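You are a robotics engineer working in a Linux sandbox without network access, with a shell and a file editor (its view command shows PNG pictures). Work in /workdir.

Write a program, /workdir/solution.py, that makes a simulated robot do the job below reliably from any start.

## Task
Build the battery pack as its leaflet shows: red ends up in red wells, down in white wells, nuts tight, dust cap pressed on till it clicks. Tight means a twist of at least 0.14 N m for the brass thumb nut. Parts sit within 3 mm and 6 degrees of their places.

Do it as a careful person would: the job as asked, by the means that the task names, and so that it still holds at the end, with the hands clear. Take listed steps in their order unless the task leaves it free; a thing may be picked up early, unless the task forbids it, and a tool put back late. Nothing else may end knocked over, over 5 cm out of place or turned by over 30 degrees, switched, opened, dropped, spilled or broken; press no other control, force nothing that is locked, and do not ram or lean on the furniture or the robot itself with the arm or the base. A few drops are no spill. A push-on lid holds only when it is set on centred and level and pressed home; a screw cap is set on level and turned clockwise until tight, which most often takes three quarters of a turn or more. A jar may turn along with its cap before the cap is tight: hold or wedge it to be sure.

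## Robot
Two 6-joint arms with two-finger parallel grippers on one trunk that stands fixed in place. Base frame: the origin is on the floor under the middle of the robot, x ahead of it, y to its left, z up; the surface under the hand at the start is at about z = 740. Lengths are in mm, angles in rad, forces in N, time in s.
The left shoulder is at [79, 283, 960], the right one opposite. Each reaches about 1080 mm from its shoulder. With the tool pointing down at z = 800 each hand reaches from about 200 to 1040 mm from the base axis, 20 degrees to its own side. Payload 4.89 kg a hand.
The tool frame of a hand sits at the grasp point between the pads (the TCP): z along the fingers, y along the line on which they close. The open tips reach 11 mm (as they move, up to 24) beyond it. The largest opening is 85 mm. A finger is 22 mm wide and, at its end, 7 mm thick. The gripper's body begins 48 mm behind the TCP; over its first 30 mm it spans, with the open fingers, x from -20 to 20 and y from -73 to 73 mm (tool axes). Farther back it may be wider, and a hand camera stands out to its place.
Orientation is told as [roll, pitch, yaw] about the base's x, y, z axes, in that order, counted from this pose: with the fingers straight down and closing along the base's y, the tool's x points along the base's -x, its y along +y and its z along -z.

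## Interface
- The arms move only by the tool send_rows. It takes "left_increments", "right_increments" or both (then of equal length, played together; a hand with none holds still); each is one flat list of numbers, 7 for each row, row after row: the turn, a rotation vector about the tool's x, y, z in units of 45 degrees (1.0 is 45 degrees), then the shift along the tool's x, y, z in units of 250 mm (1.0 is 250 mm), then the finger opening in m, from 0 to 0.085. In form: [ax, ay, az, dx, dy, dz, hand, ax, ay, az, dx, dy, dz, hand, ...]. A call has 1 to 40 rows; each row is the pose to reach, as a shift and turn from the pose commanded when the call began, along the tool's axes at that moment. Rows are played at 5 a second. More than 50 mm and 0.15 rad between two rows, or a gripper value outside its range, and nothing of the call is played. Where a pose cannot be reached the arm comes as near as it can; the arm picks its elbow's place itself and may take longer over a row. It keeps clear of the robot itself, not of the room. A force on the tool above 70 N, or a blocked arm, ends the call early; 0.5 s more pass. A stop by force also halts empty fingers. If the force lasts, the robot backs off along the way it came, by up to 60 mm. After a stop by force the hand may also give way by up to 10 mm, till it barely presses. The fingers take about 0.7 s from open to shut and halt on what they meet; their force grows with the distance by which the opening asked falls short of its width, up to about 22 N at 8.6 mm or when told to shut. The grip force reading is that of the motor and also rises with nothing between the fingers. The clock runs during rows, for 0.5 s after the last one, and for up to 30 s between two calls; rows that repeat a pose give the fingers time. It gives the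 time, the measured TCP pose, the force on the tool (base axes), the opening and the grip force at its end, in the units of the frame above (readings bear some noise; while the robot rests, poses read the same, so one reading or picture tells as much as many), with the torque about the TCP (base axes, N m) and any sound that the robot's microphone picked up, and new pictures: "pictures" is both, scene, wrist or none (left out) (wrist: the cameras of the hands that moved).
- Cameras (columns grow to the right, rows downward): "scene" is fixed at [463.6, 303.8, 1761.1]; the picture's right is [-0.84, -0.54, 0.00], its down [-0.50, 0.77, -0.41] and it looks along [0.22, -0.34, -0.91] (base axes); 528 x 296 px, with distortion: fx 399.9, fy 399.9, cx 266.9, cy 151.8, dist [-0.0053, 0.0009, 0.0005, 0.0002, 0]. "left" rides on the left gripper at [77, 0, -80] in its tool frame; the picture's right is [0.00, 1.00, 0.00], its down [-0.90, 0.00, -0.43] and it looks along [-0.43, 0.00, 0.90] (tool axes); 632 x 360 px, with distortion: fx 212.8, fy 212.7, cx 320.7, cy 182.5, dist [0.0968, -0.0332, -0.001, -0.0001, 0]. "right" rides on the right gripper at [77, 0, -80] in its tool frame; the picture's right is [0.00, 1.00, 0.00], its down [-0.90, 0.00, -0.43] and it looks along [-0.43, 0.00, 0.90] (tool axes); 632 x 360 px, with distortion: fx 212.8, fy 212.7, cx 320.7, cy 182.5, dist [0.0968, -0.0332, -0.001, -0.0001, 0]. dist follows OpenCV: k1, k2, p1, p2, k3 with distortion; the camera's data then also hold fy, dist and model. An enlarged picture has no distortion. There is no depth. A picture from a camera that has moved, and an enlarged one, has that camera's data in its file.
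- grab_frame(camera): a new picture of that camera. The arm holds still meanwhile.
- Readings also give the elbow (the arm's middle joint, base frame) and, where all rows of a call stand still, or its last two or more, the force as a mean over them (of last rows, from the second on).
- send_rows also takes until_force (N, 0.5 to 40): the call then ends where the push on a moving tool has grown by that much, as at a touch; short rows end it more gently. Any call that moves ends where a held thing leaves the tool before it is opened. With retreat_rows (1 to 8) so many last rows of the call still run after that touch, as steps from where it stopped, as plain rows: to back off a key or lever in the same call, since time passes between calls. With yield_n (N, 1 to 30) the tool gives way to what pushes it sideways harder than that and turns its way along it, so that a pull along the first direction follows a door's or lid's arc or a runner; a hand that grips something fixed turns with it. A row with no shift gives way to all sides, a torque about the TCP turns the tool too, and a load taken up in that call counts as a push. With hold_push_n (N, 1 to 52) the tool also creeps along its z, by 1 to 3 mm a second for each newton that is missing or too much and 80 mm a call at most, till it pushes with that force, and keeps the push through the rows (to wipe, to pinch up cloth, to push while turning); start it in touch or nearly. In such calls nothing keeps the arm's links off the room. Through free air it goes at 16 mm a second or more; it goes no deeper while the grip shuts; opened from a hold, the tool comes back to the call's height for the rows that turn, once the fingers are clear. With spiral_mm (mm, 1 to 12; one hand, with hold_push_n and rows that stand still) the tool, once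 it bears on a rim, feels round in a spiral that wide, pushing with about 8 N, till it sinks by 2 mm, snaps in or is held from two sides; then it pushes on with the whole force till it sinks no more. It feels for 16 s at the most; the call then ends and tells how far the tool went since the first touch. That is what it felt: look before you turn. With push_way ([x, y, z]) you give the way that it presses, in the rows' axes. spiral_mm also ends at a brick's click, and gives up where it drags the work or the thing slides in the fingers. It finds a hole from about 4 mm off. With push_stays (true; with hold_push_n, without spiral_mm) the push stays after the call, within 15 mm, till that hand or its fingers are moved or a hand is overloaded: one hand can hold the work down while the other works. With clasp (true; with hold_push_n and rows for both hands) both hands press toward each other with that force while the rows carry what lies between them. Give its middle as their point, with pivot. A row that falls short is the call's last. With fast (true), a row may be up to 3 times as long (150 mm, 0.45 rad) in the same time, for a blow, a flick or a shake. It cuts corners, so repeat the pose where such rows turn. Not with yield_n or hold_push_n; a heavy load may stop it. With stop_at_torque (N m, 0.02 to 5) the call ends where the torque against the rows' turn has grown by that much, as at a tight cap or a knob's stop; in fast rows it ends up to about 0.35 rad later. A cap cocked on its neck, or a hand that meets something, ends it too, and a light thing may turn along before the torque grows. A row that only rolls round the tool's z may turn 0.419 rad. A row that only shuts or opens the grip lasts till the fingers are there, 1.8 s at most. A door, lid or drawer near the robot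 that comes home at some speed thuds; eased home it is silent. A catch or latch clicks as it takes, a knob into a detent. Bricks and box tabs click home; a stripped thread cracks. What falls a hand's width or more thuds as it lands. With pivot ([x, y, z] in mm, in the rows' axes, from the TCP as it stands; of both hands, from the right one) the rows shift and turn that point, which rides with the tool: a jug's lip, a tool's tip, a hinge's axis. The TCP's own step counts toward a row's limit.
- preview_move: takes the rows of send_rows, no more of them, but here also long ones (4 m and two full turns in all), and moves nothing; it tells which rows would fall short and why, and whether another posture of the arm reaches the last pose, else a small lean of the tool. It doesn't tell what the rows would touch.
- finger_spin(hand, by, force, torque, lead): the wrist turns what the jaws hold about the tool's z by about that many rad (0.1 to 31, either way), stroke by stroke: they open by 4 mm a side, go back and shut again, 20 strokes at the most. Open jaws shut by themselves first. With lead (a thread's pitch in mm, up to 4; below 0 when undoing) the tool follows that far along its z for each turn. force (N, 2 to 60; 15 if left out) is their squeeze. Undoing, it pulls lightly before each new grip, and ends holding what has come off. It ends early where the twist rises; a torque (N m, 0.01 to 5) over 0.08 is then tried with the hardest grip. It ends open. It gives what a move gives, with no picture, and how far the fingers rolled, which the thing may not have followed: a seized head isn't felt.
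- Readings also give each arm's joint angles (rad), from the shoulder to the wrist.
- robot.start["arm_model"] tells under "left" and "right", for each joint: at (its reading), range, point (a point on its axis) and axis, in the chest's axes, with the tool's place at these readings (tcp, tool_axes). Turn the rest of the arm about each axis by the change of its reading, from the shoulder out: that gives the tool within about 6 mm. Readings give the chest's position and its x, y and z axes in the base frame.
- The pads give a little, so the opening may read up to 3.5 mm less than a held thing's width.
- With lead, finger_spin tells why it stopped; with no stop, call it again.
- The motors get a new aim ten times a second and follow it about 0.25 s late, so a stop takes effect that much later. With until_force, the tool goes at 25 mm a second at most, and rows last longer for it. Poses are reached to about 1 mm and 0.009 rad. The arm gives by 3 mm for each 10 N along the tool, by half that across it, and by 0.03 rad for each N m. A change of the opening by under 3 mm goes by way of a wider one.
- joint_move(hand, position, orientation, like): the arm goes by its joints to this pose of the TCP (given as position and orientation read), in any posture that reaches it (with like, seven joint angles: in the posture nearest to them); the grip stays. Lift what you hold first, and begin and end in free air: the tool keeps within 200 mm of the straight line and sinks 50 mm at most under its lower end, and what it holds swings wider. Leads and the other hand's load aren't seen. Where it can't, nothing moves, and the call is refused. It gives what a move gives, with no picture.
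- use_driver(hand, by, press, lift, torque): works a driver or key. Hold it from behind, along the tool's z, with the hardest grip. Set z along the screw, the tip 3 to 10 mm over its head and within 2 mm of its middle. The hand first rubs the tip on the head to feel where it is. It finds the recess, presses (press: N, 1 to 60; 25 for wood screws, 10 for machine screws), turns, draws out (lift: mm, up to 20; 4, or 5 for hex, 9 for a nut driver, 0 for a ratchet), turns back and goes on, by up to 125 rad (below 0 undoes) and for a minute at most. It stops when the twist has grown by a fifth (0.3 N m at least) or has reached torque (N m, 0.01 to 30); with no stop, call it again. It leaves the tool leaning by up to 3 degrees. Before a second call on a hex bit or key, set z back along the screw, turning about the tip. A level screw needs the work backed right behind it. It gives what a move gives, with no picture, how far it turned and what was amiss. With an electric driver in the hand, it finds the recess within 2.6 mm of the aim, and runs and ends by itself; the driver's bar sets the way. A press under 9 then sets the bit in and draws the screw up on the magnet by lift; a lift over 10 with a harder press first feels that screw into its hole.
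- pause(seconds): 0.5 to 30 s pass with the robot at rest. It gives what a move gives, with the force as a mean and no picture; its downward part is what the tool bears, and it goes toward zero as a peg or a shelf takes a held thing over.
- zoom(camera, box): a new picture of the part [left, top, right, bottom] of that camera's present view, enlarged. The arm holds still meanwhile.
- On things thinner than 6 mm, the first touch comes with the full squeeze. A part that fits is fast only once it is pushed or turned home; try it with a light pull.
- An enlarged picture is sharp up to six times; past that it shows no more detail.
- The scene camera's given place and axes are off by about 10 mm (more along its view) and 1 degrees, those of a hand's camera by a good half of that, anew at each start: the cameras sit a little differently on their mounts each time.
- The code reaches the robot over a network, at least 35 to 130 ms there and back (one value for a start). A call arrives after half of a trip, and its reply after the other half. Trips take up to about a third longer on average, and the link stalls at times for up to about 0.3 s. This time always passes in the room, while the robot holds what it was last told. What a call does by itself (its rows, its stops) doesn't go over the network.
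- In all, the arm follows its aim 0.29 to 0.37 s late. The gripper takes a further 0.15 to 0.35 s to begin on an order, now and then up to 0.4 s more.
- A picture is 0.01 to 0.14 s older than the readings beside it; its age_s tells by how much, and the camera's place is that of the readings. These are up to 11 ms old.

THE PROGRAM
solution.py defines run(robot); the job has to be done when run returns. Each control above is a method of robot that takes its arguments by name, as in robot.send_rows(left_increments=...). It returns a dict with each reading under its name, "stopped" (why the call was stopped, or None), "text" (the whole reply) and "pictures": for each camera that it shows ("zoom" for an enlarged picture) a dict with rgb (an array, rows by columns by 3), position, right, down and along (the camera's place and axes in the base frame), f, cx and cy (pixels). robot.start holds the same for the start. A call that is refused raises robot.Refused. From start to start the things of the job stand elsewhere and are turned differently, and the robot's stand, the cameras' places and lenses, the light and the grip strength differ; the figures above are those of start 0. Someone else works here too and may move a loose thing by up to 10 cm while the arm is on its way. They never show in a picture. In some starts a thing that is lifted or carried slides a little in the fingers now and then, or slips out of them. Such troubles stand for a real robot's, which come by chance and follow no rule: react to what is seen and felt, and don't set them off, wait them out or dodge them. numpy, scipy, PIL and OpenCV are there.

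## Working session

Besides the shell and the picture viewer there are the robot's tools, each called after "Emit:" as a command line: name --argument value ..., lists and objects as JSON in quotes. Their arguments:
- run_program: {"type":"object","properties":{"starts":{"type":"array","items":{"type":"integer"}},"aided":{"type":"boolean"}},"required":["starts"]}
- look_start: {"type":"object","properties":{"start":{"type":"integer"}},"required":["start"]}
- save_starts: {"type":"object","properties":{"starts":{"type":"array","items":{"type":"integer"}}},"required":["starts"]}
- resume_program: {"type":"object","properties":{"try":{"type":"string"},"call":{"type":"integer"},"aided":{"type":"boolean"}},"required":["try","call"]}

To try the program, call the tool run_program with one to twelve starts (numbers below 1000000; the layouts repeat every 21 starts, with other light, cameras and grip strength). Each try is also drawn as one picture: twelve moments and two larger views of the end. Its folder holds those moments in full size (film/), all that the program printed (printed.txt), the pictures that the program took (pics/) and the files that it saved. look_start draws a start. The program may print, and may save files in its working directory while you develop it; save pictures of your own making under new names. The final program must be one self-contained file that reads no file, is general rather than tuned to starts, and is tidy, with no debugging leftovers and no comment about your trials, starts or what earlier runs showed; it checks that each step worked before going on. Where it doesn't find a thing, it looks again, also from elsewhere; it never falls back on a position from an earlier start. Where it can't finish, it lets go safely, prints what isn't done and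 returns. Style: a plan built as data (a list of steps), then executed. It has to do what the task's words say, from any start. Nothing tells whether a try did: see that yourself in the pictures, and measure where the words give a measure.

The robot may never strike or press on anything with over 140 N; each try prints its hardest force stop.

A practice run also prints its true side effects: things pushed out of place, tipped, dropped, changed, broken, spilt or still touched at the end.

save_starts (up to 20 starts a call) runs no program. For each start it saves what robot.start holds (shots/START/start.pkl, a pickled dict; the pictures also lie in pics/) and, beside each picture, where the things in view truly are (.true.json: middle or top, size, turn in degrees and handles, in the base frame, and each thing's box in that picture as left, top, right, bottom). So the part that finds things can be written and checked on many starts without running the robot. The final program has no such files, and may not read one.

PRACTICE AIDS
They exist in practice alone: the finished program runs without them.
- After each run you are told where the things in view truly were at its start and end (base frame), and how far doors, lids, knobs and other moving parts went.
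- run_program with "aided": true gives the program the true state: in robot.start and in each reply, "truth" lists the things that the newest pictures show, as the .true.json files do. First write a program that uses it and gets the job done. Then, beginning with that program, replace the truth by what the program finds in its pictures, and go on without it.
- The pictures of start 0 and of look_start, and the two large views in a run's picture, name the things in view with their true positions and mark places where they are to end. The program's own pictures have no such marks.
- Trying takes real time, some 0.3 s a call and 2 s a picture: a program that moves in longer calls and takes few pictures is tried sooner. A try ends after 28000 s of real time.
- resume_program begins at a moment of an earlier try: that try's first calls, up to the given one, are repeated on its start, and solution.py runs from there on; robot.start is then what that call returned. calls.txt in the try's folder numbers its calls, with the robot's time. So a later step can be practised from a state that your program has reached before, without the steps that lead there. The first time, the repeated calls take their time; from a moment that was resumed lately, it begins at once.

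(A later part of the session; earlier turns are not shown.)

```bash
cd /workdir; cat src/c_hands.py src/d_bench.py
```

```text
# ---------------------------------------------------------------- moving

class Link:
    """The robot and its latest readings."""

    def __init__(self, robot):
        self.robot = robot
        self.reading = dict(robot.start)
        self.sounds = []

    def do(self, control, **arguments):
        try:
            reply = getattr(self.robot, control)(**arguments)
        except self.robot.Refused as refusal:
            raise Trouble(f'{control} was refused: {refusal}') from refusal
        self.reading.update(reply)
        self.sounds.append(str(reply.get('heard', '')))
        return reply


def swing_of(tool):
    """The shortest turn that takes straight down to the direction of the fingers."""
    axis = np.cross([0, 0, -1], tool[:3, 2]) + 1e-9 * tool[:3, 1]
    return axis * np.arctan2(np.linalg.norm(axis), -tool[2, 2]) / np.linalg.norm(axis)


class Hand:
    """One arm with its gripper and its camera."""

    OPEN = 85.0

    def __init__(self, link, name):
        self.link, self.name = link, name
        self.side = 1 if name == 'left' else -1
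        self.base = np.add(link.reading['chest position'], link.reading['arm_model'][name]['point'][0])
        self.camera = Camera(link.reading['pictures'][name])
        self.rest = tool_pose((450, 440 * self.side, 1060))
        self.aim = self.tool        # the commanded pose, from which rows count
        self.opening = self.OPEN
        self.held = None            # the part in the fingers
        self.grip = np.eye(4)       # its pose in the tool frame

    def read(self, what):
        return np.array(self.link.reading[f'{self.name}_{what}'], float)

    @property
    def tool(self):
        turn = Rotation.from_euler('xyz', self.read('orientation')).as_rotvec()
        return pose(self.read('position'), turn) @ DOWN

    @property
    def gap(self):
        return float(self.read('finger_gap'))

    @property
    def load(self):
        """The held part and its pose, as a list that may be empty."""
        return [(self.held, self.tool @ self.grip)] if self.held else []

    def bearing(self, tool):
        """The direction of the upright plane in which the arm folds."""
        x, y, _ = carry(tool, (0, 0, -242)) - self.base
        return np.arctan2(y, x) + self.side * np.arcsin(min(1, 134 / np.hypot(x, y)))

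    def awkwardness(self, tool):
        """How far the wrist is rolled from its middle."""
        return abs(wrap(yaw_of(tool) - self.bearing(tool)))

    def posture(self, tool):
        """Points along the forearm and wrist for this tool pose, or None if it is out of reach."""
        bearing, along, back = self.bearing(tool), tool[:3, 2], tool[:3, 0]
        across = np.array([np.sin(bearing), -np.cos(bearing), 0])
        axis = np.cross(across, along)
        if np.linalg.norm(axis) < 0.25:
            return None
        axis /= np.linalg.norm(axis)
        wrist = carry(tool, (0, 0, -242))
        joint = wrist - 100 * axis - 134 * self.side * across
        stretch = np.linalg.norm(joint - self.base)
        roll = np.arctan2(np.cross(axis, back) @ along, -axis @ back)
        if not 220 < stretch < 812 or abs(roll) > 2.92:
            return None
        lift = np.arccos((425 ** 2 + stretch ** 2 - 392 ** 2) / (2 * 425 * stretch))
        elbow = self.base + carry(pose(turn=across * lift), joint - self.base) * 425 / stretch
        return np.array([wrist, wrist - 100 * axis, joint, *np.linspace(joint, elbow, 5)[1:]])

    def reaches(self, *tools):
        return all(self.posture(tool) is not None for tool in tools)

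    def within_reach(self, tool):
        """The pose, drawn toward the shoulder as far as it takes to reach it, if that helps."""
        inward = (self.base - tool[:3, 3]) * [1, 1, 0]
        nearer = (pose(share * inward) @ tool for share in np.arange(0, 0.5, 0.01))
        return next(filter(self.reaches, nearer), tool)

    def line(self, start, goal, shares):
        """Poses on the straight way, turning in the sense that the wrist allows."""
        ends = []
        for tool in (start, goal):
            swing, bearing = swing_of(tool), self.bearing(tool)
            yaw = bearing + wrap(yaw_of(pose(turn=-swing) @ tool) - bearing)
            ends.append(np.r_[tool[:3, 3], swing, yaw])
        steps = [ends[0] + share * (ends[1] - ends[0]) for share in shares]
        return [pose(step[:3], step[3:6]) @ spin(step[6]) @ DOWN for step in steps]

    def play(self, poses, **options):
        """Sends one row for each pose and tells why the call was stopped, if it was."""
        rows = []
        for target in poses:
            step = inverse(self.aim) @ target
            rows += [*turn_of(step) / (np.pi / 4), *step[:3, 3] / 250, self.opening / 1000]
        options[f'{self.name}_increments'] = [float(value) for value in rows]
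        gap = self.gap
        stopped = self.link.do('send_rows', pictures='none', **options)['stopped']
        self.follow(poses[-1], stopped)
        if self.held and not self.opening and (self.gap < 3 or 'left the tool' in (stopped or '')):
            note('DROP', self.held.name, (self.tool @ self.grip)[:3, 3], self.gap, stopped)
            dropped, self.held = Dropped(*self.load[0]), None
            self.set_fingers(gap + 8)
            raise dropped
        return stopped

    def follow(self, goal, stopped):
        """Keeps track of the commanded pose, which the measured one follows with some play."""
        miss = inverse(goal) @ self.tool
        if stopped:
            self.aim = self.tool
        elif np.linalg.norm(self.read('contact_force')) > 4:
            self.aim = goal
        elif np.linalg.norm(miss[:3, 3]) > 2.5 or np.linalg.norm(turn_of(miss)) > 0.02:
            self.aim = self.tool
        else:
            self.aim = goal @ pose(0.1 * miss[:3, 3], 0.1 * turn_of(miss))

    def move(self, goal, pace=1.0, opening=None):
        """Goes through free air, easing in and out."""
        if opening is not None:
            self.opening = opening
        probe = self.line(self.aim, goal, np.linspace(0, 1, 9))
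        steps = [inverse(a) @ b for a, b in zip(probe, probe[1:])]
        length = 8 * max(max(np.linalg.norm(s[:3, 3]) / 44, np.linalg.norm(turn_of(s)) / 0.135)
                         for s in steps)
        count = int(np.ceil(1.5 * length / pace)) + 1
        if count > 38:
            self.move(probe[4], pace)
            return self.move(goal, pace)
        time = np.arange(1, count + 1) / count
        stopped = self.play(self.line(self.aim, goal, [*time ** 2 * (3 - 2 * time), 1]))
        if stopped:
            raise Trouble(f'the {self.name} hand was stopped: {stopped}')

    def feel(self, goal, force, step=2.0):
        """Goes slowly till the push has grown by force, and tells whether it met something."""
        count = int(np.clip(np.ceil(np.linalg.norm((goal - self.aim)[:3, 3]) / step), 1, 40))
        shares = np.arange(1, count + 1) / count
        return bool(self.play(self.line(self.aim, goal, shares), until_force=force))

    def push(self):
        """The force on the resting tool."""
        self.link.do('pause', seconds=0.5)
        return self.read('mean force')

    def set_fingers(self, opening):
        self.opening = float(np.clip(opening, 0, self.OPEN))
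        self.play([self.aim] * 2)

    def twirl(self, angle, torque):
        """Spins what is between the fingers down its thread; tells how far, and if it stopped."""
        reply = self.link.do('finger_spin', hand=self.name, by=float(angle), force=15,
                             torque=torque, lead=PITCH)
        self.aim, self.opening = self.tool, self.gap
        note('spin', angle, torque, reply['fingers rolled'], reply['stopped'], self.tool[:3, 3])
        return reply['fingers rolled'], reply['stopped']

    def view(self, box):
        picture = self.link.do('zoom', camera=self.name, box=[int(v) for v in box])['pictures']['zoom']
        return View(picture, self.camera, self.tool, round(self.gap))

    def look(self, points):
        """An enlarged picture that holds these points."""
        return self.view(self.camera.box_round(carry(inverse(self.tool), points)))


# ---------------------------------------------------------------- what stands where

KIT = [((GRID,), 1), ((CONTACTS,), 1), ((LID,), 1), ((BOARD,), 1), (CELLS, 6),
       ((CAP,), 1), ((NUT,), 2), ((SLEEVE,), 2)]
SURVEY_POSES = [(560, 320, 0), (690, 220, 0), (800, 320, 0.2), (800, 110, 0.2), (560, 110, 0)]
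SURVEY_BOX = (96, 0, 536, 250)
CARRY = STUD_TOP + 14
VIEWPOINTS = [(0, 15, 250), (-1.55, 15, 165), (0, -55, 165), (1.55, 15, 165)]    # yaw, back, height


@dataclass(eq=False)
class Part:
    shape: Shape
    pose: np.ndarray
    awry: bool = False      # it does not stand upright on the table


def corners(shape, frame, margin):
    """Points that enclose a shape with a margin."""
    points = [[p.x + sx * (p.hx + margin), p.y + sy * (p.hy + margin), z] for p in shape.solids
              for sx in (1, -1) for sy in (1, -1) for z in (p.z0, p.z1)]
    return carry(frame, points)


def clearance(hand, tool, opening, points):
    """How near the hand, coming in along its fingers, and its arm get to these points."""
    links = hand.posture(tool)
    if links is None:
        return -np.inf
    local = carry(inverse(tool), points)
    local = local[np.linalg.norm(local[:, :2], axis=1) < 140]
    camera = np.maximum(CAMERA_BODY.distance(local), local[:, 2] - CAMERA_BODY.z1)
    high = points[points[:, 2] > links[:, 2].min() - 105]
    arm = np.linalg.norm(high[:, None] - links, axis=2) - 65
    over_table = np.r_[links[:, 2] - 65, carry(tool, CAMERA_CORNERS)[:, 2]] - TABLE
    return min(values.min(initial=40)
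               for values in (gripper(opening).distance(local), camera, arm, over_table))


class Bench:
    """The table as the hand cameras have shown it."""

    def __init__(self, robot):
        link = Link(robot)
        self.hands = [Hand(link, 'left'), Hand(link, 'right')]
        self.case = None
        self.fitted = []                    # (shape, pose in the case's frame)
        self.loose = []
        self.astray = None                  # a part that left the fingers or its place, till it is found
        self.first_views = []
        self.failed_grasps = []
        self.ground = np.zeros((0, 3))      # points on top of all that is not a part
        self.mat = None                     # its two far corners
        self.open_mat = None                # where no leaflet stands, on a chart of the mat

    @property
    def pack(self):
        return [(CASE, self.case)] + [(shape, self.case @ seat) for shape, seat in self.fitted]

    @property
    def tall(self):
        return self.ground[self.ground[:, 2] > TABLE + STUD_TOP]

    def other(self, hand):
        return self.hands[hand is self.hands[0]]

    def things(self, but=None):
        """The (shape, pose) pairs of all parts on the table."""
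        return self.pack + [(p.shape, p.pose) for p in self.loose if p is not but]

    def obstacles(self, but=None):
        ground = self.ground[but.shape.beside(but.pose, self.ground) > 5] if but else self.ground
        return np.vstack([ground] + [carry(frame, shape.skin) for shape, frame in self.things(but)])

    # ---- getting about

    def nearest_hand(self, frame):
        return min(self.hands, key=lambda hand: np.linalg.norm((hand.base - frame[:3, 3])[:2]))

    def lifted(self, hand, tool):
        """The pose, raised till the hand and its load clear the studs."""
        points = [carry(tool, (0, 0, 30)), *carry(tool, CAMERA_CORNERS)]
        if hand.held:
            points += [*carry(tool @ hand.grip, hand.held.skin)]
        return hand.within_reach(shift(z=max(0, TABLE + CARRY - np.min(points, 0)[2])) @ tool)

    def travel(self, hand, goal, opening=None, alone=True):
        """Goes up, across and down, round the leaflets, with the other arm out of the way."""
        if alone:
            self.park(self.other(hand))
        start, end = self.lifted(hand, hand.aim), self.lifted(hand, goal)

        def room(way):
            return min(clearance(hand, tool @ shift(z=30), Hand.OPEN, self.tall)
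                       for a, b in zip(way, way[1:]) for tool in hand.line(a, b, np.arange(1, 8) / 8))

        middle = hand.line(start, end, [0.5])[0]
        ways = [[start, end]] + [[start, shift(-back, 0, 30) @ middle, end] for back in (70, 160)]
        way = ways[0] if room(ways[0]) > 12 else max(ways, key=room)
        for tool in [*way, goal]:
            if not np.allclose(tool, hand.aim, atol=0.02) and (tool is not start or
                                                              tool[2, 3] > hand.aim[2, 3] + 3):
                hand.move(tool, 0.65 if hand.held else 1, None if tool is start else opening)

    def park(self, hand):
        if np.linalg.norm((hand.aim - hand.rest)[:3, 3]) > 10:
            self.travel(hand, hand.rest, alone=False)

    # ---- surveying

    def views_of_table(self):
        views = []
        for hand, (x, y, lean) in itertools.product(self.hands, SURVEY_POSES):
            self.travel(hand, tool_pose((x, y * hand.side, 1060), 0, lean), Hand.OPEN)
            views.append(hand.view(SURVEY_BOX))
        return views

    def views_round(self, hand, middle, points):
        """Pictures of these points from four sides."""
        views = []
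        for yaw, back, height in VIEWPOINTS:
            tool = hand.within_reach(pose(middle, (0, 0, yaw)) @ tool_pose((-back, 0, height)))
            while clearance(hand, tool, Hand.OPEN, self.tall) < 20 and tool[2, 3] < TABLE + 380:
                tool = hand.within_reach(shift(-15, 0, 8) @ tool)
            self.travel(hand, tool, Hand.OPEN)
            views.append(hand.look(points))
        return views

    def survey(self):
        """Looks over the whole table and notes the case, the loose parts and all else."""
        views = self.first_views = self.views_of_table()
        for hand in self.hands:
            hand.camera.learn_tint([view for view in views if view.camera is hand.camera])
        self.find_case(self.map_ground(views))
        self.find_parts(self.map_ground(views))
        for shape, frame in self.things():
            self.clear_ground(shape, frame)
            if shape is BOARD:
                self.ground = np.vstack([self.ground, carry(frame, BOARD_HOLDER.outline(BOARD_HOLDER.z1, 6)[0])])

    def chart_mat(self, views):
        return Chart(views, np.mean(self.mat, axis=0), np.ptp(self.mat, axis=0) / 2 + 40)

    def map_ground(self, views):
        """Notes where the mat is and what stands about; returns a chart of the mat."""
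        wide = Chart(views, (730, 0), np.array([430, 700]), 4.0)
        heights, leaflets = wide.relief()
        mat = wide.places[wide.mat()]
        self.mat = mat.min(0), mat.max(0)
        chart = self.chart_mat(views)
        self.open_mat = ~chart.taken_from(wide, leaflets)
        sparse = (np.indices(wide.shape) % 3 == 0).all(0)
        standing = (heights > 0) & (sparse | chart.covers(wide.places) & ~leaflets)
        self.ground = np.c_[wide.places[standing], TABLE + heights[standing]]
        return chart

    def vacant(self, chart, margin):
        """Where on a chart of the mat no leaflet and no known part is."""
        return self.open_mat & np.all([shape.beside(frame, chart.places) > margin
                                       for shape, frame in self.things()], axis=0)

    def clear_ground(self, shape, frame):
        self.ground = self.ground[shape.beside(frame, self.ground) > 7]

    def find_case(self, chart):
        """Finds the case, and calibrates each camera on it."""
        guess = chart.find(CASE, 1, self.open_mat)[0][1]
        for hand in reversed(self.hands):
            views = self.views_round(hand, guess[:3, 3], corners(CASE, guess, 25))
            guesses = [Chart([view], guess[:2, 3], 110).find(CASE, 1)[0][1] for view in views]
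            guess = calibrate(views, [nearest_turn(g, guess, np.pi) for g in guesses])
        self.case = guess

    def find_parts(self, chart):
        """Notes the best matches for the parts of the kit as the loose parts."""
        self.loose = []
        for shapes, count in KIT:
            vacant, found = self.vacant(chart, 6), []
            matches = [(score, Part(shape, frame))
                       for shape in shapes for score, frame in chart.find(shape, 8, vacant)]
            for score, part in sorted(matches, key=lambda match: -match[0]):
                if score > 0.1 and all(apart(part.pose, other.pose) > 15 for other in found):
                    found.append(part)
            self.loose += found[:count]

    # ---- seeking what has gone astray

    def evidence_round(self, shape, middle, half):
        box = middle + np.array(list(itertools.product((half, -half), (half, -half), (30, -30))))
        views = self.views_round(self.nearest_hand(pose(middle)), middle, box)
        return Evidence(views, shape, self.things())

    def leads(self, shape, place):
        """Points at which a part may be: first round this place, then all over the table."""
        near = self.evidence_round(shape, np.r_[place, TABLE + 30], 130)
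        yield from near.leads(place, 150, 2, self.first_views)
        far = Evidence(self.views_of_table(), shape, self.things())
        chart = self.chart_mat(far.views)
        standing = [shape.middle(frame)[:3, 3] for _, frame in chart.find(shape, 4, self.vacant(chart, 16))]
        lying = far.leads(np.mean(self.mat, axis=0), np.ptp(self.mat, axis=0) / 2 + 150, 4, self.first_views)
        for rank, lead in enumerate(standing):
            yield from [lead, *lying[rank:rank + 1]]

    def seek(self):
        """Finds the part that is astray, however it lies, and notes it as loose."""
        shape = CELL_RED_UP if self.astray.shape in CELLS else self.astray.shape
        for lead in self.leads(shape, self.astray.pose[:2, 3]):
            evidence = self.evidence_round(shape, lead, max(shape.radius, shape.height / 2) + 30)
            fit = evidence.fit(lead)
            note(f'seek {lead} fill {evidence.filling(fit.pose[None])[0]:.2f} tilt {tilt(fit.pose):.2f}', fit, pose(lead), shape, evidence.views[-1])
            middle = shape.middle(fit.pose)[:3, 3]
            known = any(np.linalg.norm(other.middle(frame)[:3, 3] - middle) < 9
                        for other, frame in self.things() if other.name == shape.name)
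            if fit.support > 0.6 and fit.count > 250 and evidence.filling(fit.pose[None])[0] > 0 and not known:
                awry = tilt(fit.pose) > 0.06 or fit.pose[2, 3] > TABLE + 2.5
                upright = pose((*fit.pose[:2, 3], TABLE), (0, 0, heading(fit.pose)))
                self.loose.insert(0, Part(shape, fit.pose if awry else upright, awry))
                self.astray = None
                return
        raise Trouble(f'the {shape.name} is nowhere to be seen')

    def miss(self, part):
        """Notes that a part is not where it was seen."""
        self.loose.remove(part)
        self.astray = part

    # ---- measuring from close by

    def measure_case(self, hand, extra=()):
        """Brings the pose of the case up to date; extra parts may sit in it beside the fitted ones."""
        def others(case, but=()):
            return [(shape, case @ seat) for shape, seat in inside if shape not in but] + hand.load

        def fit_near(guess, reach):
            whole = refine([view], stack, guess, sigmas, others(guess, PLATES), reach=reach)
            bare = refine([view], CASE, whole.pose, np.minimum(sigmas, PLAY), others(whole.pose))
            return bare if whole.support > 0.35 else whole

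        inside = [*self.fitted, *extra]
        stack = stacked([(shape, seat) for shape, seat in inside if shape in PLATES])
        covered = hand.held in PLATES
        sigmas = UNTURNED if covered else ON_TABLE
        view = hand.look(corners(stack, self.case, 8))
        fit = fit_near(self.case, 1.2)
        for span in () if covered else (6, 30, 110):
            if fit.support > 0.6:
                break
            guesses = [self.case]
            if span > 6:
                view = hand.look(corners(stack, self.case, span))
                matches = Chart([view], self.case[:2, 3], span + 70).find(stack, 2)
                guesses = [nearest_turn(frame, self.case, np.pi) for _, frame in matches]
            for guess in guesses:
                spans = {0: (7.5, 1.5), 1: (7.5, 1.5), 5: (0.18, 0.03)}
                guess = search(view, stack, guess, spans, others(guess, PLATES))
                fit = best_of([fit, fit_near(guess, 2.0)])
        note('case', fit, self.case, CASE, view)
        if fit.support < 0.5:
            raise Trouble('the case is not where it was')
        self.case = fit.pose
        return view

    def overlook(self, extra=()):
        """Measures the case with an empty hand, which stays above it."""
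        hand = self.nearest_hand(self.case)
        yaw = hand.bearing(tool_pose(self.case[:3, 3]))
        above = pose(self.case[:3, 3], (0, 0, yaw)) @ tool_pose((20, 0, 190))
        self.travel(hand, hand.within_reach(above), Hand.OPEN)
        return hand, self.measure_case(hand, extra)

    def measure_part(self, hand, part):
        """Measures a loose part that stands upright; returns the view if it is there."""
        others = self.things(but=part)
        view = hand.look(corners(part.shape, part.pose, 22))
        chart = Chart([view], part.pose[:2, 3], part.shape.radius + 30, 1.0)
        score, match = chart.find(part.shape, 1, near=(part.pose, 20))[0]
        if part.shape in CELLS:
            red = view.share('red', spot(7, 70).outline(70, 1.0)[0], match)
            part.shape = CELL_RED_UP if red > 0.5 else CELL_RED_DOWN
        shape = part.shape

        def fit_at(z, guess):
            spans = {0: (6, 1), 1: (6, 1), 5: (0.2 if shape.period else 0, 0.025)}
            guess = search(view, shape, shift(z=TABLE + z - guess[2, 3]) @ guess, spans, others)
            return refine([view], shape, guess, ON_TABLE, others)

        fit = best_of(fit_at(0, guess) for guess in (match, part.pose))
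        round_foot = shape.solids[0].grown(5).outline(0, 2)[0]
        round_foot = round_foot[view.unhidden(round_foot, fit.pose, [(shape, fit.pose)])]
        if shape.height > 50 and view.share('floor', round_foot, fit.pose) < 0.25:
            fit = fit_at(HOLDER_FLOOR, fit.pose)
        note(f'part {score:.2f}', fit, part.pose, shape, view)
        if fit.support < (0.5 if score > 0.12 else 0.72):
            return None
        part.pose = nearest_turn(fit.pose, part.pose, shape.period)
        return view

    def grip_holds(self, hand):
        """Whether the held part still sits in the fingers as it was gripped."""
        view = hand.look(corners(hand.held, hand.tool @ hand.grip, 6))
        expected = view.tool @ hand.grip
        fit = refine([view], hand.held, expected, (2, 2, FIXED, FIXED, FIXED, FIXED), self.pack,
                     feet=True, axes=view.tool)
        note('grip', fit, expected, hand.held, view)
        return fit.support > 0.35 and np.linalg.norm((fit.pose - expected)[:3, 3]) < 2.5

    def sits_at(self, hand, shape, seat, slack=3.0, all_round=False):
        """Whether the camera of an empty hand over the case shows a part at this seat."""
        if shape is BOARD:
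            above = self.case @ shift(z=155)
            sides = [above @ spin(yaw) @ tool_pose((30, 0, 0)) for yaw in (np.pi / 2, -np.pi / 2)]
            hand.move(hand.within_reach(min(sides, key=hand.awkwardness)))
        self.measure_case(hand, [(shape, seat)] * (shape not in PLATES))
        expected = self.case @ seat
        box = corners(shape, expected, 8)
        views = self.views_round(hand, expected[:3, 3], box) if all_round else [hand.look(box)]
        axes = shape.middle(expected)
        axes = axes @ spin(np.arctan2(*(views[0].frame - axes)[1::-1, 3]))
        raised = search(views[0], shape, expected, {0: (1, 1), 1: (1, 1), 2: (16, 1)}, self.pack)
        fit = best_of(refine(views, shape, shift(z=rise) @ expected, (FIXED, 1, 5, 0.02, FIXED, 0.02),
                             self.pack, axes=axes) for rise in (0, raised[2, 3] - expected[2, 3]))
        note('seated', fit, expected, shape, views[0])
        return fit.support > 0.5 and fit.pose[2, 3] - expected[2, 3] < slack and tilt(fit.pose) < 0.05
```

```bash
cd /workdir; cat src/e_skills.py
```

```text
# ---------------------------------------------------------------- taking parts up

@dataclass(frozen=True, eq=False)
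class Hold:
    """A way to grip a part."""
    width: float
    tips: float             # height of the finger tips over the part's foot
    turn: float = 0.0       # from the part's y to the line on which the fingers close
    aside: float = 0.0      # from the part's middle, across that line
    forward: float = 0.0    # the same, growing with the lean
    footing: np.ndarray = field(default_factory=pose)       # the side of the part that counts as its foot

    def tool(self, lean):
        tips = (np.copysign(self.aside, lean) + self.forward * np.sin(lean), 0,
                self.tips * np.cos(lean) + 11 * abs(np.sin(lean)))
        return self.footing @ spin(self.turn) @ tool_pose(tips, 0, lean) @ shift(z=-tip_reach(self.width))

    @property
    def finger_ends(self):
        """The corners of the finger tips, open and closed, in the tool frame."""
        return [(x, y * (gap / 2 + 7), tip_reach(gap))
                for gap in (self.width, self.opening) for x in (11, -11) for y in (1, -1)]

    @property
    def opening(self):
        return min(self.width + 13, Hand.OPEN)


def plate_holds(length, width):
    return [Hold(width, 1.3), Hold(length, 1.3, np.pi / 2, 27)]


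HOLDS = {CELL_RED_UP: [Hold(21, 51)], CELL_RED_DOWN: [Hold(21, 51)],
         BOARD: [Hold(7, 58.5), Hold(52, 50, np.pi / 2)], SLEEVE: [Hold(13, 12)],
         GRID: plate_holds(80, 65), CONTACTS: plate_holds(76, 58), LID: plate_holds(76, 58),
         NUT: [Hold(22, 3, forward=8.5)], CAP: [Hold(16, 5), Hold(23, 5, np.pi / 2)]}
LEANS = (0, 0.15, -0.15, 0.3, -0.3, 0.45, -0.45, 0.6, -0.6, 0.8, -0.8, 1.0, -1.0)
MOST_LEAN, HOVER = 1.1, 105
TIGHT, SNUG, TIGHTENING = 0.15, 0.06, 0.19      # twists in N m


@lru_cache
def holds_from_below(shape):
    """Holds with which a part that lies on its head is tipped over."""
    return [replace(hold, footing=shape.flip) for hold in HOLDS[shape] if shape not in UPSIDE_DOWN]


@lru_cache
def holds_from_the_side(shape):
    """Holds by foot and top, with which a fallen part is taken out of a corner."""
    holds = []
    for quarter in (0, np.pi / 2)[:1 + bool(shape.period)]:
        half, thickness = carry(spin(-quarter), shape.skin)[:, 1].max(), shape.levels[-1]
        side = spin(quarter) @ pose((0, -half, thickness / 2), (-np.pi / 2, 0, 0))
        holds += [Hold(thickness, max(1.3, 2 * half - 18), turn, footing=side) for turn in (0, np.pi)]
    return holds


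def most_upright(shape, grip):
    """The pose on the level 0, as upright as the hand allows, in which it can let go of a part."""
    swing, rest = swing_of(inverse(grip)), np.eye(4)
    excess = 1 - MOST_LEAN / max(np.linalg.norm(swing), MOST_LEAN)
    for share in np.linspace(excess, 1, 20) if excess else ():
        rest = pose(turn=-share * swing) @ shift(z=-shape.height / 2)
        rest = shift(z=-carry(rest, shape.skin)[:, 2].min()) @ rest
        tool, width = rest @ inverse(grip), min(2 * np.abs(carry(grip, shape.skin)[:, 1]).max(), 80)
        if (carry(tool, gripper(round(width)).skin)[:, 2].min() > 0.3
                and carry(tool, CAMERA_CORNERS)[:, 2].min() > 12):
            break
    return rest


@dataclass
class Grasp:
    hand: Hand
    part: Part
    hold: Hold
    lean: float
    shape: Shape            # what the part is in the hand, which may take it upside down
    turn: np.ndarray        # from the part's frame to that shape's
    rise: float = 0.0       # to keep the finger tips off what the part lies on
    cost: float = 0.0

    @property
    def tool(self):
        return shift(z=self.rise) @ self.part.pose @ self.turn @ self.hold.tool(self.lean)

    @property
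    def bite(self):
        """How far the part stands behind the finger tips."""
        local = carry(inverse(self.tool) @ self.part.pose, self.part.shape.skin)
        return tip_reach(self.hold.width) - local[np.abs(local[:, 0]) < 25, 2].min()


@lru_cache(None)
def tilt_left(shape, hold, lean):
    """How far from upright a part is when it is put down after this kind of grasp."""
    return tilt(most_upright(shape, inverse(hold.tool(lean))))


def seat_for(bench, hand, grip, step):
    """The best of a step's seats that the hand can serve with this grip, or None."""
    best, best_cost = None, np.inf
    for turn in step.turns:
        seat = step.seat @ spin(turn)
        tool = bench.case @ seat @ inverse(grip)
        above = shift(z=STUD_TOP + 14 - seat[2, 3]) @ tool
        crosswise = step.crosswise and abs((inverse(bench.case) @ tool)[0, 1]) > 0.5
        if tilt(tool @ DOWN) < 0.12 and hand.reaches(tool, above) and not crosswise:
            cost = hand.awkwardness(tool)
            if cost < best_cost:
                best, best_cost = seat, cost
    return best


def grasps_on(hand, part, lean):
    """All grasps with this lean that the hand can reach."""
    ways, holds = [(part.shape, np.eye(4))], HOLDS[part.shape]
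    if part.awry:
        holds = holds + (holds_from_below(part.shape) if lean else holds_from_the_side(part.shape))
        if part.shape in UPSIDE_DOWN:
            ways.append((UPSIDE_DOWN[part.shape], pose((0, 0, part.shape.height), (np.pi, 0, 0))))
    floor = max(TABLE, carry(part.pose, part.shape.skin)[:, 2].min()) + 1
    turns = np.arange(0, 2 * np.pi, part.shape.period or np.pi / 12)
    for (shape, flip), (rank, hold), turn in itertools.product(ways, enumerate(holds), turns):
        grasp = Grasp(hand, part, hold, lean, shape, flip @ spin(turn))
        if part.awry:
            grasp.rise = max(0, floor - carry(grasp.tool, hold.finger_ends)[:, 2].min())
        tool, left = grasp.tool, tilt_left(shape, hold, lean)
        if (tilt(tool @ DOWN) < MOST_LEAN and grasp.rise < 6 and hand.reaches(tool, shift(z=20) @ tool)
                and (left or carry(hold.tool(lean), CAMERA_CORNERS)[:, 2].min() > 15)):
            grasp.cost = 2 * min(rank, 1) + 4 * grasp.rise + (40 + 100 * max(0, left - 1) if left else 0)
            yield grasp


def choose_grasp(bench, parts, step):
    """The grasp with most room that, if possible, needs no second grasp."""
    grasps = []
    for part in parts:
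        points = bench.obstacles(but=part)
        for lean, hand in itertools.product(LEANS, bench.hands):
            if lean and min((grasp.cost for grasp in grasps), default=np.inf) < 20 + 20 * abs(lean):
                break
            for grasp in grasps_on(hand, part, lean):
                tool, hold, suits = grasp.tool, grasp.hold, grasp.shape is step.shape
                room = clearance(hand, tool, hold.opening, points)
                direct = not (lean or hold.aside or part.awry) and (
                    not suits or seat_for(bench, hand, inverse(hold.tool(0)), step) is not None)
                grasp.cost += (8 * max(0, 5 - room) + 0.3 * max(0, 20 - room) + 20 * (not direct)
                               + 20 * max(abs(lean), tilt(tool @ DOWN)) + 8 * (not suits)
                               + hand.awkwardness(tool) + 3 * (hand.side * tool[1, 3] < -50)
                               + sum(15 * (old.hold is hold) * (1 + (old.lean == lean))
                                     for old in bench.failed_grasps))
                grasps.append(grasp)
    if not grasps:
        raise Trouble(f'no hand reaches the {step.shape.name}')
    return min(grasps, key=lambda grasp: grasp.cost)


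def squared(grip):
    """A measured grip as the closing pads leave it: centred, and turned only about their line."""
    pitch = np.arctan2(grip[0, 2], grip[2, 2])
    upright = pose(turn=(0, -pitch, 0)) @ grip
    turn = np.round(heading(upright) / (np.pi / 2)) * np.pi / 2
    return pose(grip[:3, 3] * (1, 0, 1), (0, pitch, 0)) @ spin(turn)


def line_up(bench, grasp):
    """Brings the open fingers just before a part and measures it; tells whether the grasp stands."""
    hand, part = grasp.hand, grasp.part
    shape, planned = part.shape, part.pose
    bench.travel(hand, hand.within_reach(grasp.tool @ shift(z=-HOVER)), Hand.OPEN)
    first = hand.look(corners(shape, planned, 8)) if part.awry else bench.measure_part(hand, part)
    if not first:
        return bench.miss(part)
    if part.shape is not shape or apart(planned, part.pose) > 8 or not hand.reaches(grasp.tool):
        return False
    hand.move(hand.within_reach(grasp.tool @ shift(z=-grasp.bite - 45)), opening=grasp.hold.opening)
    hand.move(grasp.tool @ shift(z=-grasp.bite - 12))
    second, others = hand.look(corners(shape, part.pose, 8)), bench.things(but=part)
    fit = refine([first, second], shape, part.pose, ON_TABLE, others, part.awry, 2.0)
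    near = refine([second], shape, fit.pose, ON_TABLE, others, part.awry)
    note(f'near {fit.support:.2f} {(near.pose - fit.pose)[:2, 3]}', near, part.pose, shape, second)
    if near.support < (0.3 if part.awry else 0.45):
        return bench.miss(part)
    part.pose = nearest_turn(fit.pose, part.pose, shape.period)
    return True


def take(bench, grasp):
    """Picks a part up, unless it has to be sought or planned for anew."""
    def give_up(why):
        bench.failed_grasps.append(grasp)
        hand.set_fingers(hold.opening)
        hand.move(hand.aim @ shift(z=-grasp.bite - 10), pace=0.5)
        raise Trouble(f'the fingers {why} the {part.shape.name}')

    hand, part, hold = grasp.hand, grasp.part, grasp.hold
    if not line_up(bench, grasp):
        return
    hand.move(grasp.tool @ shift(z=-grasp.bite - 5))
    if hand.feel(grasp.tool, 4, 3):
        if (inverse(hand.aim) @ grasp.tool)[2, 3] > 3:
            give_up('met something beside')
        hand.move(hand.aim @ shift(z=-0.5))
    grip = squared(inverse(hand.tool) @ part.pose @ grasp.turn @ hold.footing) @ inverse(hold.footing)
    hand.set_fingers(0)
    note(f'gap {hand.gap:.1f}', grip[:3, 3], (inverse(hand.tool) @ part.pose)[:3, 3])
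    if not hold.width - 4.5 < hand.gap < hold.width + 2:
        give_up('did not close on')
    hand.held, hand.grip = grasp.shape, grip
    bench.loose.remove(part)
    bench.clear_ground(part.shape, part.pose)
    hand.move(shift(z=20) @ hand.aim, pace=0.3)
    if part.awry:
        set_aside(bench, hand, fallen=True)


def release(hand, widen):
    hand.held = None
    hand.set_fingers(hand.gap + widen)


def free_place(bench, hand):
    """The pose on the mat, in easy reach, at which the held part and the hand have most room."""
    points, rest = bench.obstacles(), most_upright(hand.held, hand.grip)
    points = points[points[:, 2] > TABLE + 5]
    low, high = bench.mat
    spots = []
    for x, y in itertools.product(np.arange(low[0] + 70, 800, 25), np.arange(low[1] + 70, high[1] - 70, 25)):
        room = np.linalg.norm(points[:, :2] - (x, y), axis=1).min() - hand.held.radius
        spots.append((8 * max(0, 8 - room) - min(room, 60) + 0.03 * np.hypot(x - 600, y), x, y))
    places = []
    for (cost, x, y), yaw in itertools.product(sorted(spots)[:40], np.arange(12) * np.pi / 6):
        place = pose((x, y, TABLE), (0, 0, yaw)) @ rest
        tool = place @ inverse(hand.grip)
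        if hand.reaches(tool, shift(z=130) @ tool, tool @ shift(z=-70)):
            room = clearance(hand, tool, Hand.OPEN, points)
            places.append((cost + 8 * max(0, 12 - room) + 4 * hand.awkwardness(tool), place))
    if not places:
        raise Trouble(f'there is no free spot for the {hand.held.name}')
    return min(places, key=lambda pair: pair[0])[1]


def set_aside(bench, hand, fallen=False):
    """Puts the held part on the mat; one that had fallen has to be looked at again."""
    part = Part(hand.held, free_place(bench, hand))
    bench.travel(hand, shift(z=25) @ part.pose @ inverse(hand.grip))
    hand.feel(shift(z=-4) @ part.pose @ inverse(hand.grip), 2.5, 1.5)
    note('aside', part.pose[:2, 3], (hand.tool @ hand.grip - part.pose)[2, 3], tilt(part.pose))
    release(hand, 11)
    if fallen or tilt(part.pose):
        bench.astray = part
    else:
        bench.loose.insert(0, part)
    hand.move(hand.aim @ shift(z=-65), pace=0.5)


MEETING = pose((540, 0, 1050), (0, 0, np.radians(30)))


def turn_over(bench, giver):
    """Passes a cell to the other hand, which grips its other end."""
    taker, hold = bench.other(giver), HOLDS[giver.held][0]
    nominal = inverse(hold.tool(0))
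    flip = shift(z=giver.held.height) @ pose(turn=(np.pi, 0, 0))
    cell = MEETING @ pose(turn=(-giver.side * np.pi / 2, 0, 0)) @ shift(z=-giver.held.height / 2)
    bench.travel(giver, pose(cell[:3, 2] * 100) @ cell @ inverse(giver.grip))
    bench.travel(taker, cell @ flip @ inverse(nominal) @ shift(z=-50), hold.opening + 6, alone=False)
    giver.move(cell @ inverse(giver.grip))
    goal = nearest_turn(giver.tool @ giver.grip, cell, 0) @ flip @ inverse(nominal)
    taker.move(goal @ shift(z=-30))
    if taker.feel(goal, 4, 3):
        taker.move(goal @ shift(z=-50))
        raise Trouble('the hands did not meet')
    grip = inverse(taker.tool) @ giver.tool @ giver.grip @ flip
    taker.set_fingers(0)
    note(f'gap {taker.gap:.1f}', taker.read('contact_force'))
    if abs(taker.gap - giver.gap) > 3:
        taker.set_fingers(hold.opening)
        taker.move(goal @ shift(z=-50))
        raise Trouble('the cell was not taken over')
    taker.held = CELL_RED_DOWN if giver.held is CELL_RED_UP else CELL_RED_UP
    taker.grip = squared(nearest_turn(grip, nominal, 0))
    release(giver, 15)
    giver.move(giver.aim @ shift(z=-110))
    bench.park(giver)
    return taker


def fetch(bench, step):
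    """Ends with the step's part in a hand that can serve its seat."""
    for _ in range(24):
        hand = next((hand for hand in bench.hands if hand.held), None)
        kind = [part for part in bench.loose if part.shape.name == step.shape.name]
        if bench.astray:
            bench.seek()
        elif hand is None and not kind:
            bench.astray = Part(step.shape, bench.case)
        elif hand is None:
            ranks = [[p for p in kind if p.awry], [p for p in kind if p.shape is step.shape], kind]
            take(bench, choose_grasp(bench, next(filter(None, ranks)), step))
        elif hand.held is not step.shape:
            turn_over(bench, hand)
        elif seat_for(bench, hand, hand.grip, step) is None:
            set_aside(bench, hand)
        else:
            return hand, seat_for(bench, hand, hand.grip, step)
    raise Trouble(f'no {step.shape.name} could be taken up')


# ---------------------------------------------------------------- fitting parts

def search_offsets(spacing):
    """Small shifts to try one after another, the nearest first."""
    offsets = [np.zeros(2)] * 2
    for radius, count in ((spacing, 5), (2 * spacing, 9)):
        angles = np.arange(count) * 4 * np.pi / count
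        offsets += list(radius * np.c_[np.cos(angles), np.sin(angles)])
    return offsets


def lower_in(bench, hand, step, seat):
    """Brings the held part over its seat and lowers it, by touch, till it is in."""
    def tool_at(z, offset=(0, 0)):
        return bench.case @ shift(*offset, z - seat[2, 3]) @ seat @ inverse(hand.grip)

    def foot():
        return (inverse(bench.case) @ hand.tool @ hand.grip)[:3, 3]

    bench.travel(hand, tool_at(CARRY))
    if not bench.grip_holds(hand) and not step.failures:
        raise Trouble(f'the {step.shape.name} has slid in the fingers')
    bench.measure_case(hand)
    hand.move(tool_at(CARRY - 2))
    if hand.feel(tool_at(step.mouth + 4), 4, 4):
        raise Trouble(f'the {step.shape.name} met something above its place')
    offsets = search_offsets(0.7)
    offset, level = offsets.pop(0), step.mouth
    for _ in range(24):
        hand.move(tool_at(level + 2, offset))
        before = foot()
        touched = hand.feel(tool_at(step.depth, offset), 3, 1.5)
        level = foot()[2]
        note(f'peck {offset.round(1)} from {(before - seat[:3, 3]).round(2)} to {(foot() - seat[:3, 3]).round(2)}', touched,
             hand.read('contact_force'), hand.read('ft_torque'))
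        if not touched or level < step.home:
            return
        if level < step.mouth - 2:
            rub = (hand.push() @ bench.case[:3, :3])[:2]
            offset = (foot() - seat[:3, 3])[:2] + 0.5 * rub / max(1, np.linalg.norm(rub))
            note('rub', rub)
        elif offsets and level < step.mouth + 4:
            offset = offsets.pop(0)
        else:
            break
    raise Trouble(f'the {step.shape.name} does not go in')


def withdraw(bench, hand):
    """Takes the fingers straight up, away from the pack, and opens them."""
    hand.move(shift(z=25) @ hand.aim, pace=0.4)
    hand.move(bench.lifted(hand, hand.aim))
    hand.set_fingers(Hand.OPEN)


def let_go(bench, hand, widen):
    bench.astray = Part(*hand.load[0])
    release(hand, widen)


def note_fitted(bench, step, seat):
    bench.fitted.append((step.shape, seat))
    bench.astray, bench.failed_grasps = None, []


def tamp(bench, hand, step, x, force):
    """Presses on the top of a part with the shut finger tips."""
    top = bench.case @ step.seat @ shift(x, 0, step.shape.levels[-1])
    tool = min((top @ spin(yaw) @ Hold(0, 0).tool(0) for yaw in (0, np.pi)), key=hand.awkwardness)
    bench.travel(hand, shift(z=25) @ tool, 0)
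    hand.feel(shift(z=-force / 3) @ tool, force, 1.5)
    note('tamp', hand.tool[2, 3] - tool[2, 3], hand.read('contact_force'))
    withdraw(bench, hand)


def in_place_already(bench, step):
    """Whether a part that left the fingers earlier has found its seat after all."""
    if not bench.astray or apart(bench.astray.pose, bench.case @ step.seat) > 25:
        return False
    try:
        return bench.sits_at(bench.overlook()[0], step.shape, step.seat, step.slack, True)
    except Trouble:
        return False


def insert(bench, step):
    if in_place_already(bench, step):
        return note_fitted(bench, step, step.seat)
    hand, seat = fetch(bench, step)
    lower_in(bench, hand, step, seat)
    let_go(bench, hand, 5)
    withdraw(bench, hand)
    for x in [*step.press_points, None]:
        if bench.sits_at(hand, step.shape, seat):
            return note_fitted(bench, step, seat)
        if x is not None:
            tamp(bench, hand, step, x, 7)
    raise Trouble(f'the {step.shape.name} does not sit in its place')


def round_nut(bench, hand, foot):
    """The tool pose at which the fingers stand round a nut with its foot at this pose in the case."""
    place = (bench.case @ foot)[:3, 3]
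    return pose(place, (0, 0, hand.bearing(tool_pose(place)))) @ HOLDS[NUT][0].tool(0)


def screw_on(bench, step):
    """Sets a nut on its stud and runs it down to just above the lid, which would rock under it."""
    if in_place_already(bench, step):
        hand = bench.nearest_hand(bench.case)
        bench.travel(hand, shift(z=30) @ round_nut(bench, hand, step.seat), 32)
    else:
        hand, seat = fetch(bench, step)
        lower_in(bench, hand, step, seat)
        let_go(bench, hand, 8)
    rise = THREAD_TOP - step.seat[2, 3]
    hand.move(round_nut(bench, hand, step.seat @ shift(z=rise)))
    left, stopped = (rise - 0.2) / PITCH * 2 * np.pi, None
    while left > 0.3 and not stopped:
        turned, stopped = hand.twirl(min(left, 31), SNUG)
        left -= max(turned, 1)
    withdraw(bench, hand)
    if not bench.sits_at(hand, NUT, step.seat, 2.2):
        raise Trouble('the nut did not run down its thread')
    note_fitted(bench, step, step.seat)


def resists(hand, torque):
    """Whether the nut between the fingers stands still under this twist."""
    start, opening = hand.tool, hand.opening
    hand.set_fingers(0)
    stopped = hand.play([hand.aim @ spin(0.03 * row) for row in range(1, 11)], stop_at_torque=torque)
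    turned = np.linalg.norm(turn_of(inverse(start) @ hand.tool))
    note('resists', stopped, turned, hand.read('ft_torque'), hand.gap, hand.read('finger_force'))
    hand.set_fingers(opening)
    return bool(stopped) and turned < 0.2


def tighten(bench, step):
    hand = bench.nearest_hand(bench.case)
    bench.travel(hand, bench.lifted(hand, round_nut(bench, hand, step.seat)), Hand.OPEN)
    bench.measure_case(hand)
    hand.move(shift(z=25) @ round_nut(bench, hand, step.seat), opening=32)
    if hand.feel(round_nut(bench, hand, step.seat), 4, 3):
        withdraw(bench, hand)
        raise Trouble('the fingers met something beside the nut')
    for _ in range(3):
        stopped = hand.twirl(12, step.twist)[1]
        if stopped and (step.twist < TIGHT or resists(hand, TIGHT)):
            withdraw(bench, hand)
            return bench.measure_case(hand)
    withdraw(bench, hand)
    raise Trouble('the nut is not tight')


def press_on(bench, step):
    """Sets the cap on and presses it till it clicks, with the finger tips if the grip is too weak."""
    def clicked():
        return any('snap' in sound or 'click' in sound for sound in hand.link.sounds)

    hand = bench.nearest_hand(bench.case)
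    if not in_place_already(bench, step):
        hand.link.sounds.clear()
        hand, seat = fetch(bench, step)
        lower_in(bench, hand, step, seat)
        hand.feel(shift(z=-15) @ hand.aim, 25, 1)
        note('pressed', (inverse(bench.case @ seat) @ hand.tool @ hand.grip)[:3, 3], hand.read('contact_force'))
        let_go(bench, hand, 5)
        withdraw(bench, hand)
    if not clicked():
        tamp(bench, hand, step, 0, 38)
    if not bench.sits_at(hand, CAP, step.seat, 3 if clicked() else 1.5):
        raise Trouble('the cap is not pressed home')
    note_fitted(bench, step, step.seat)
```

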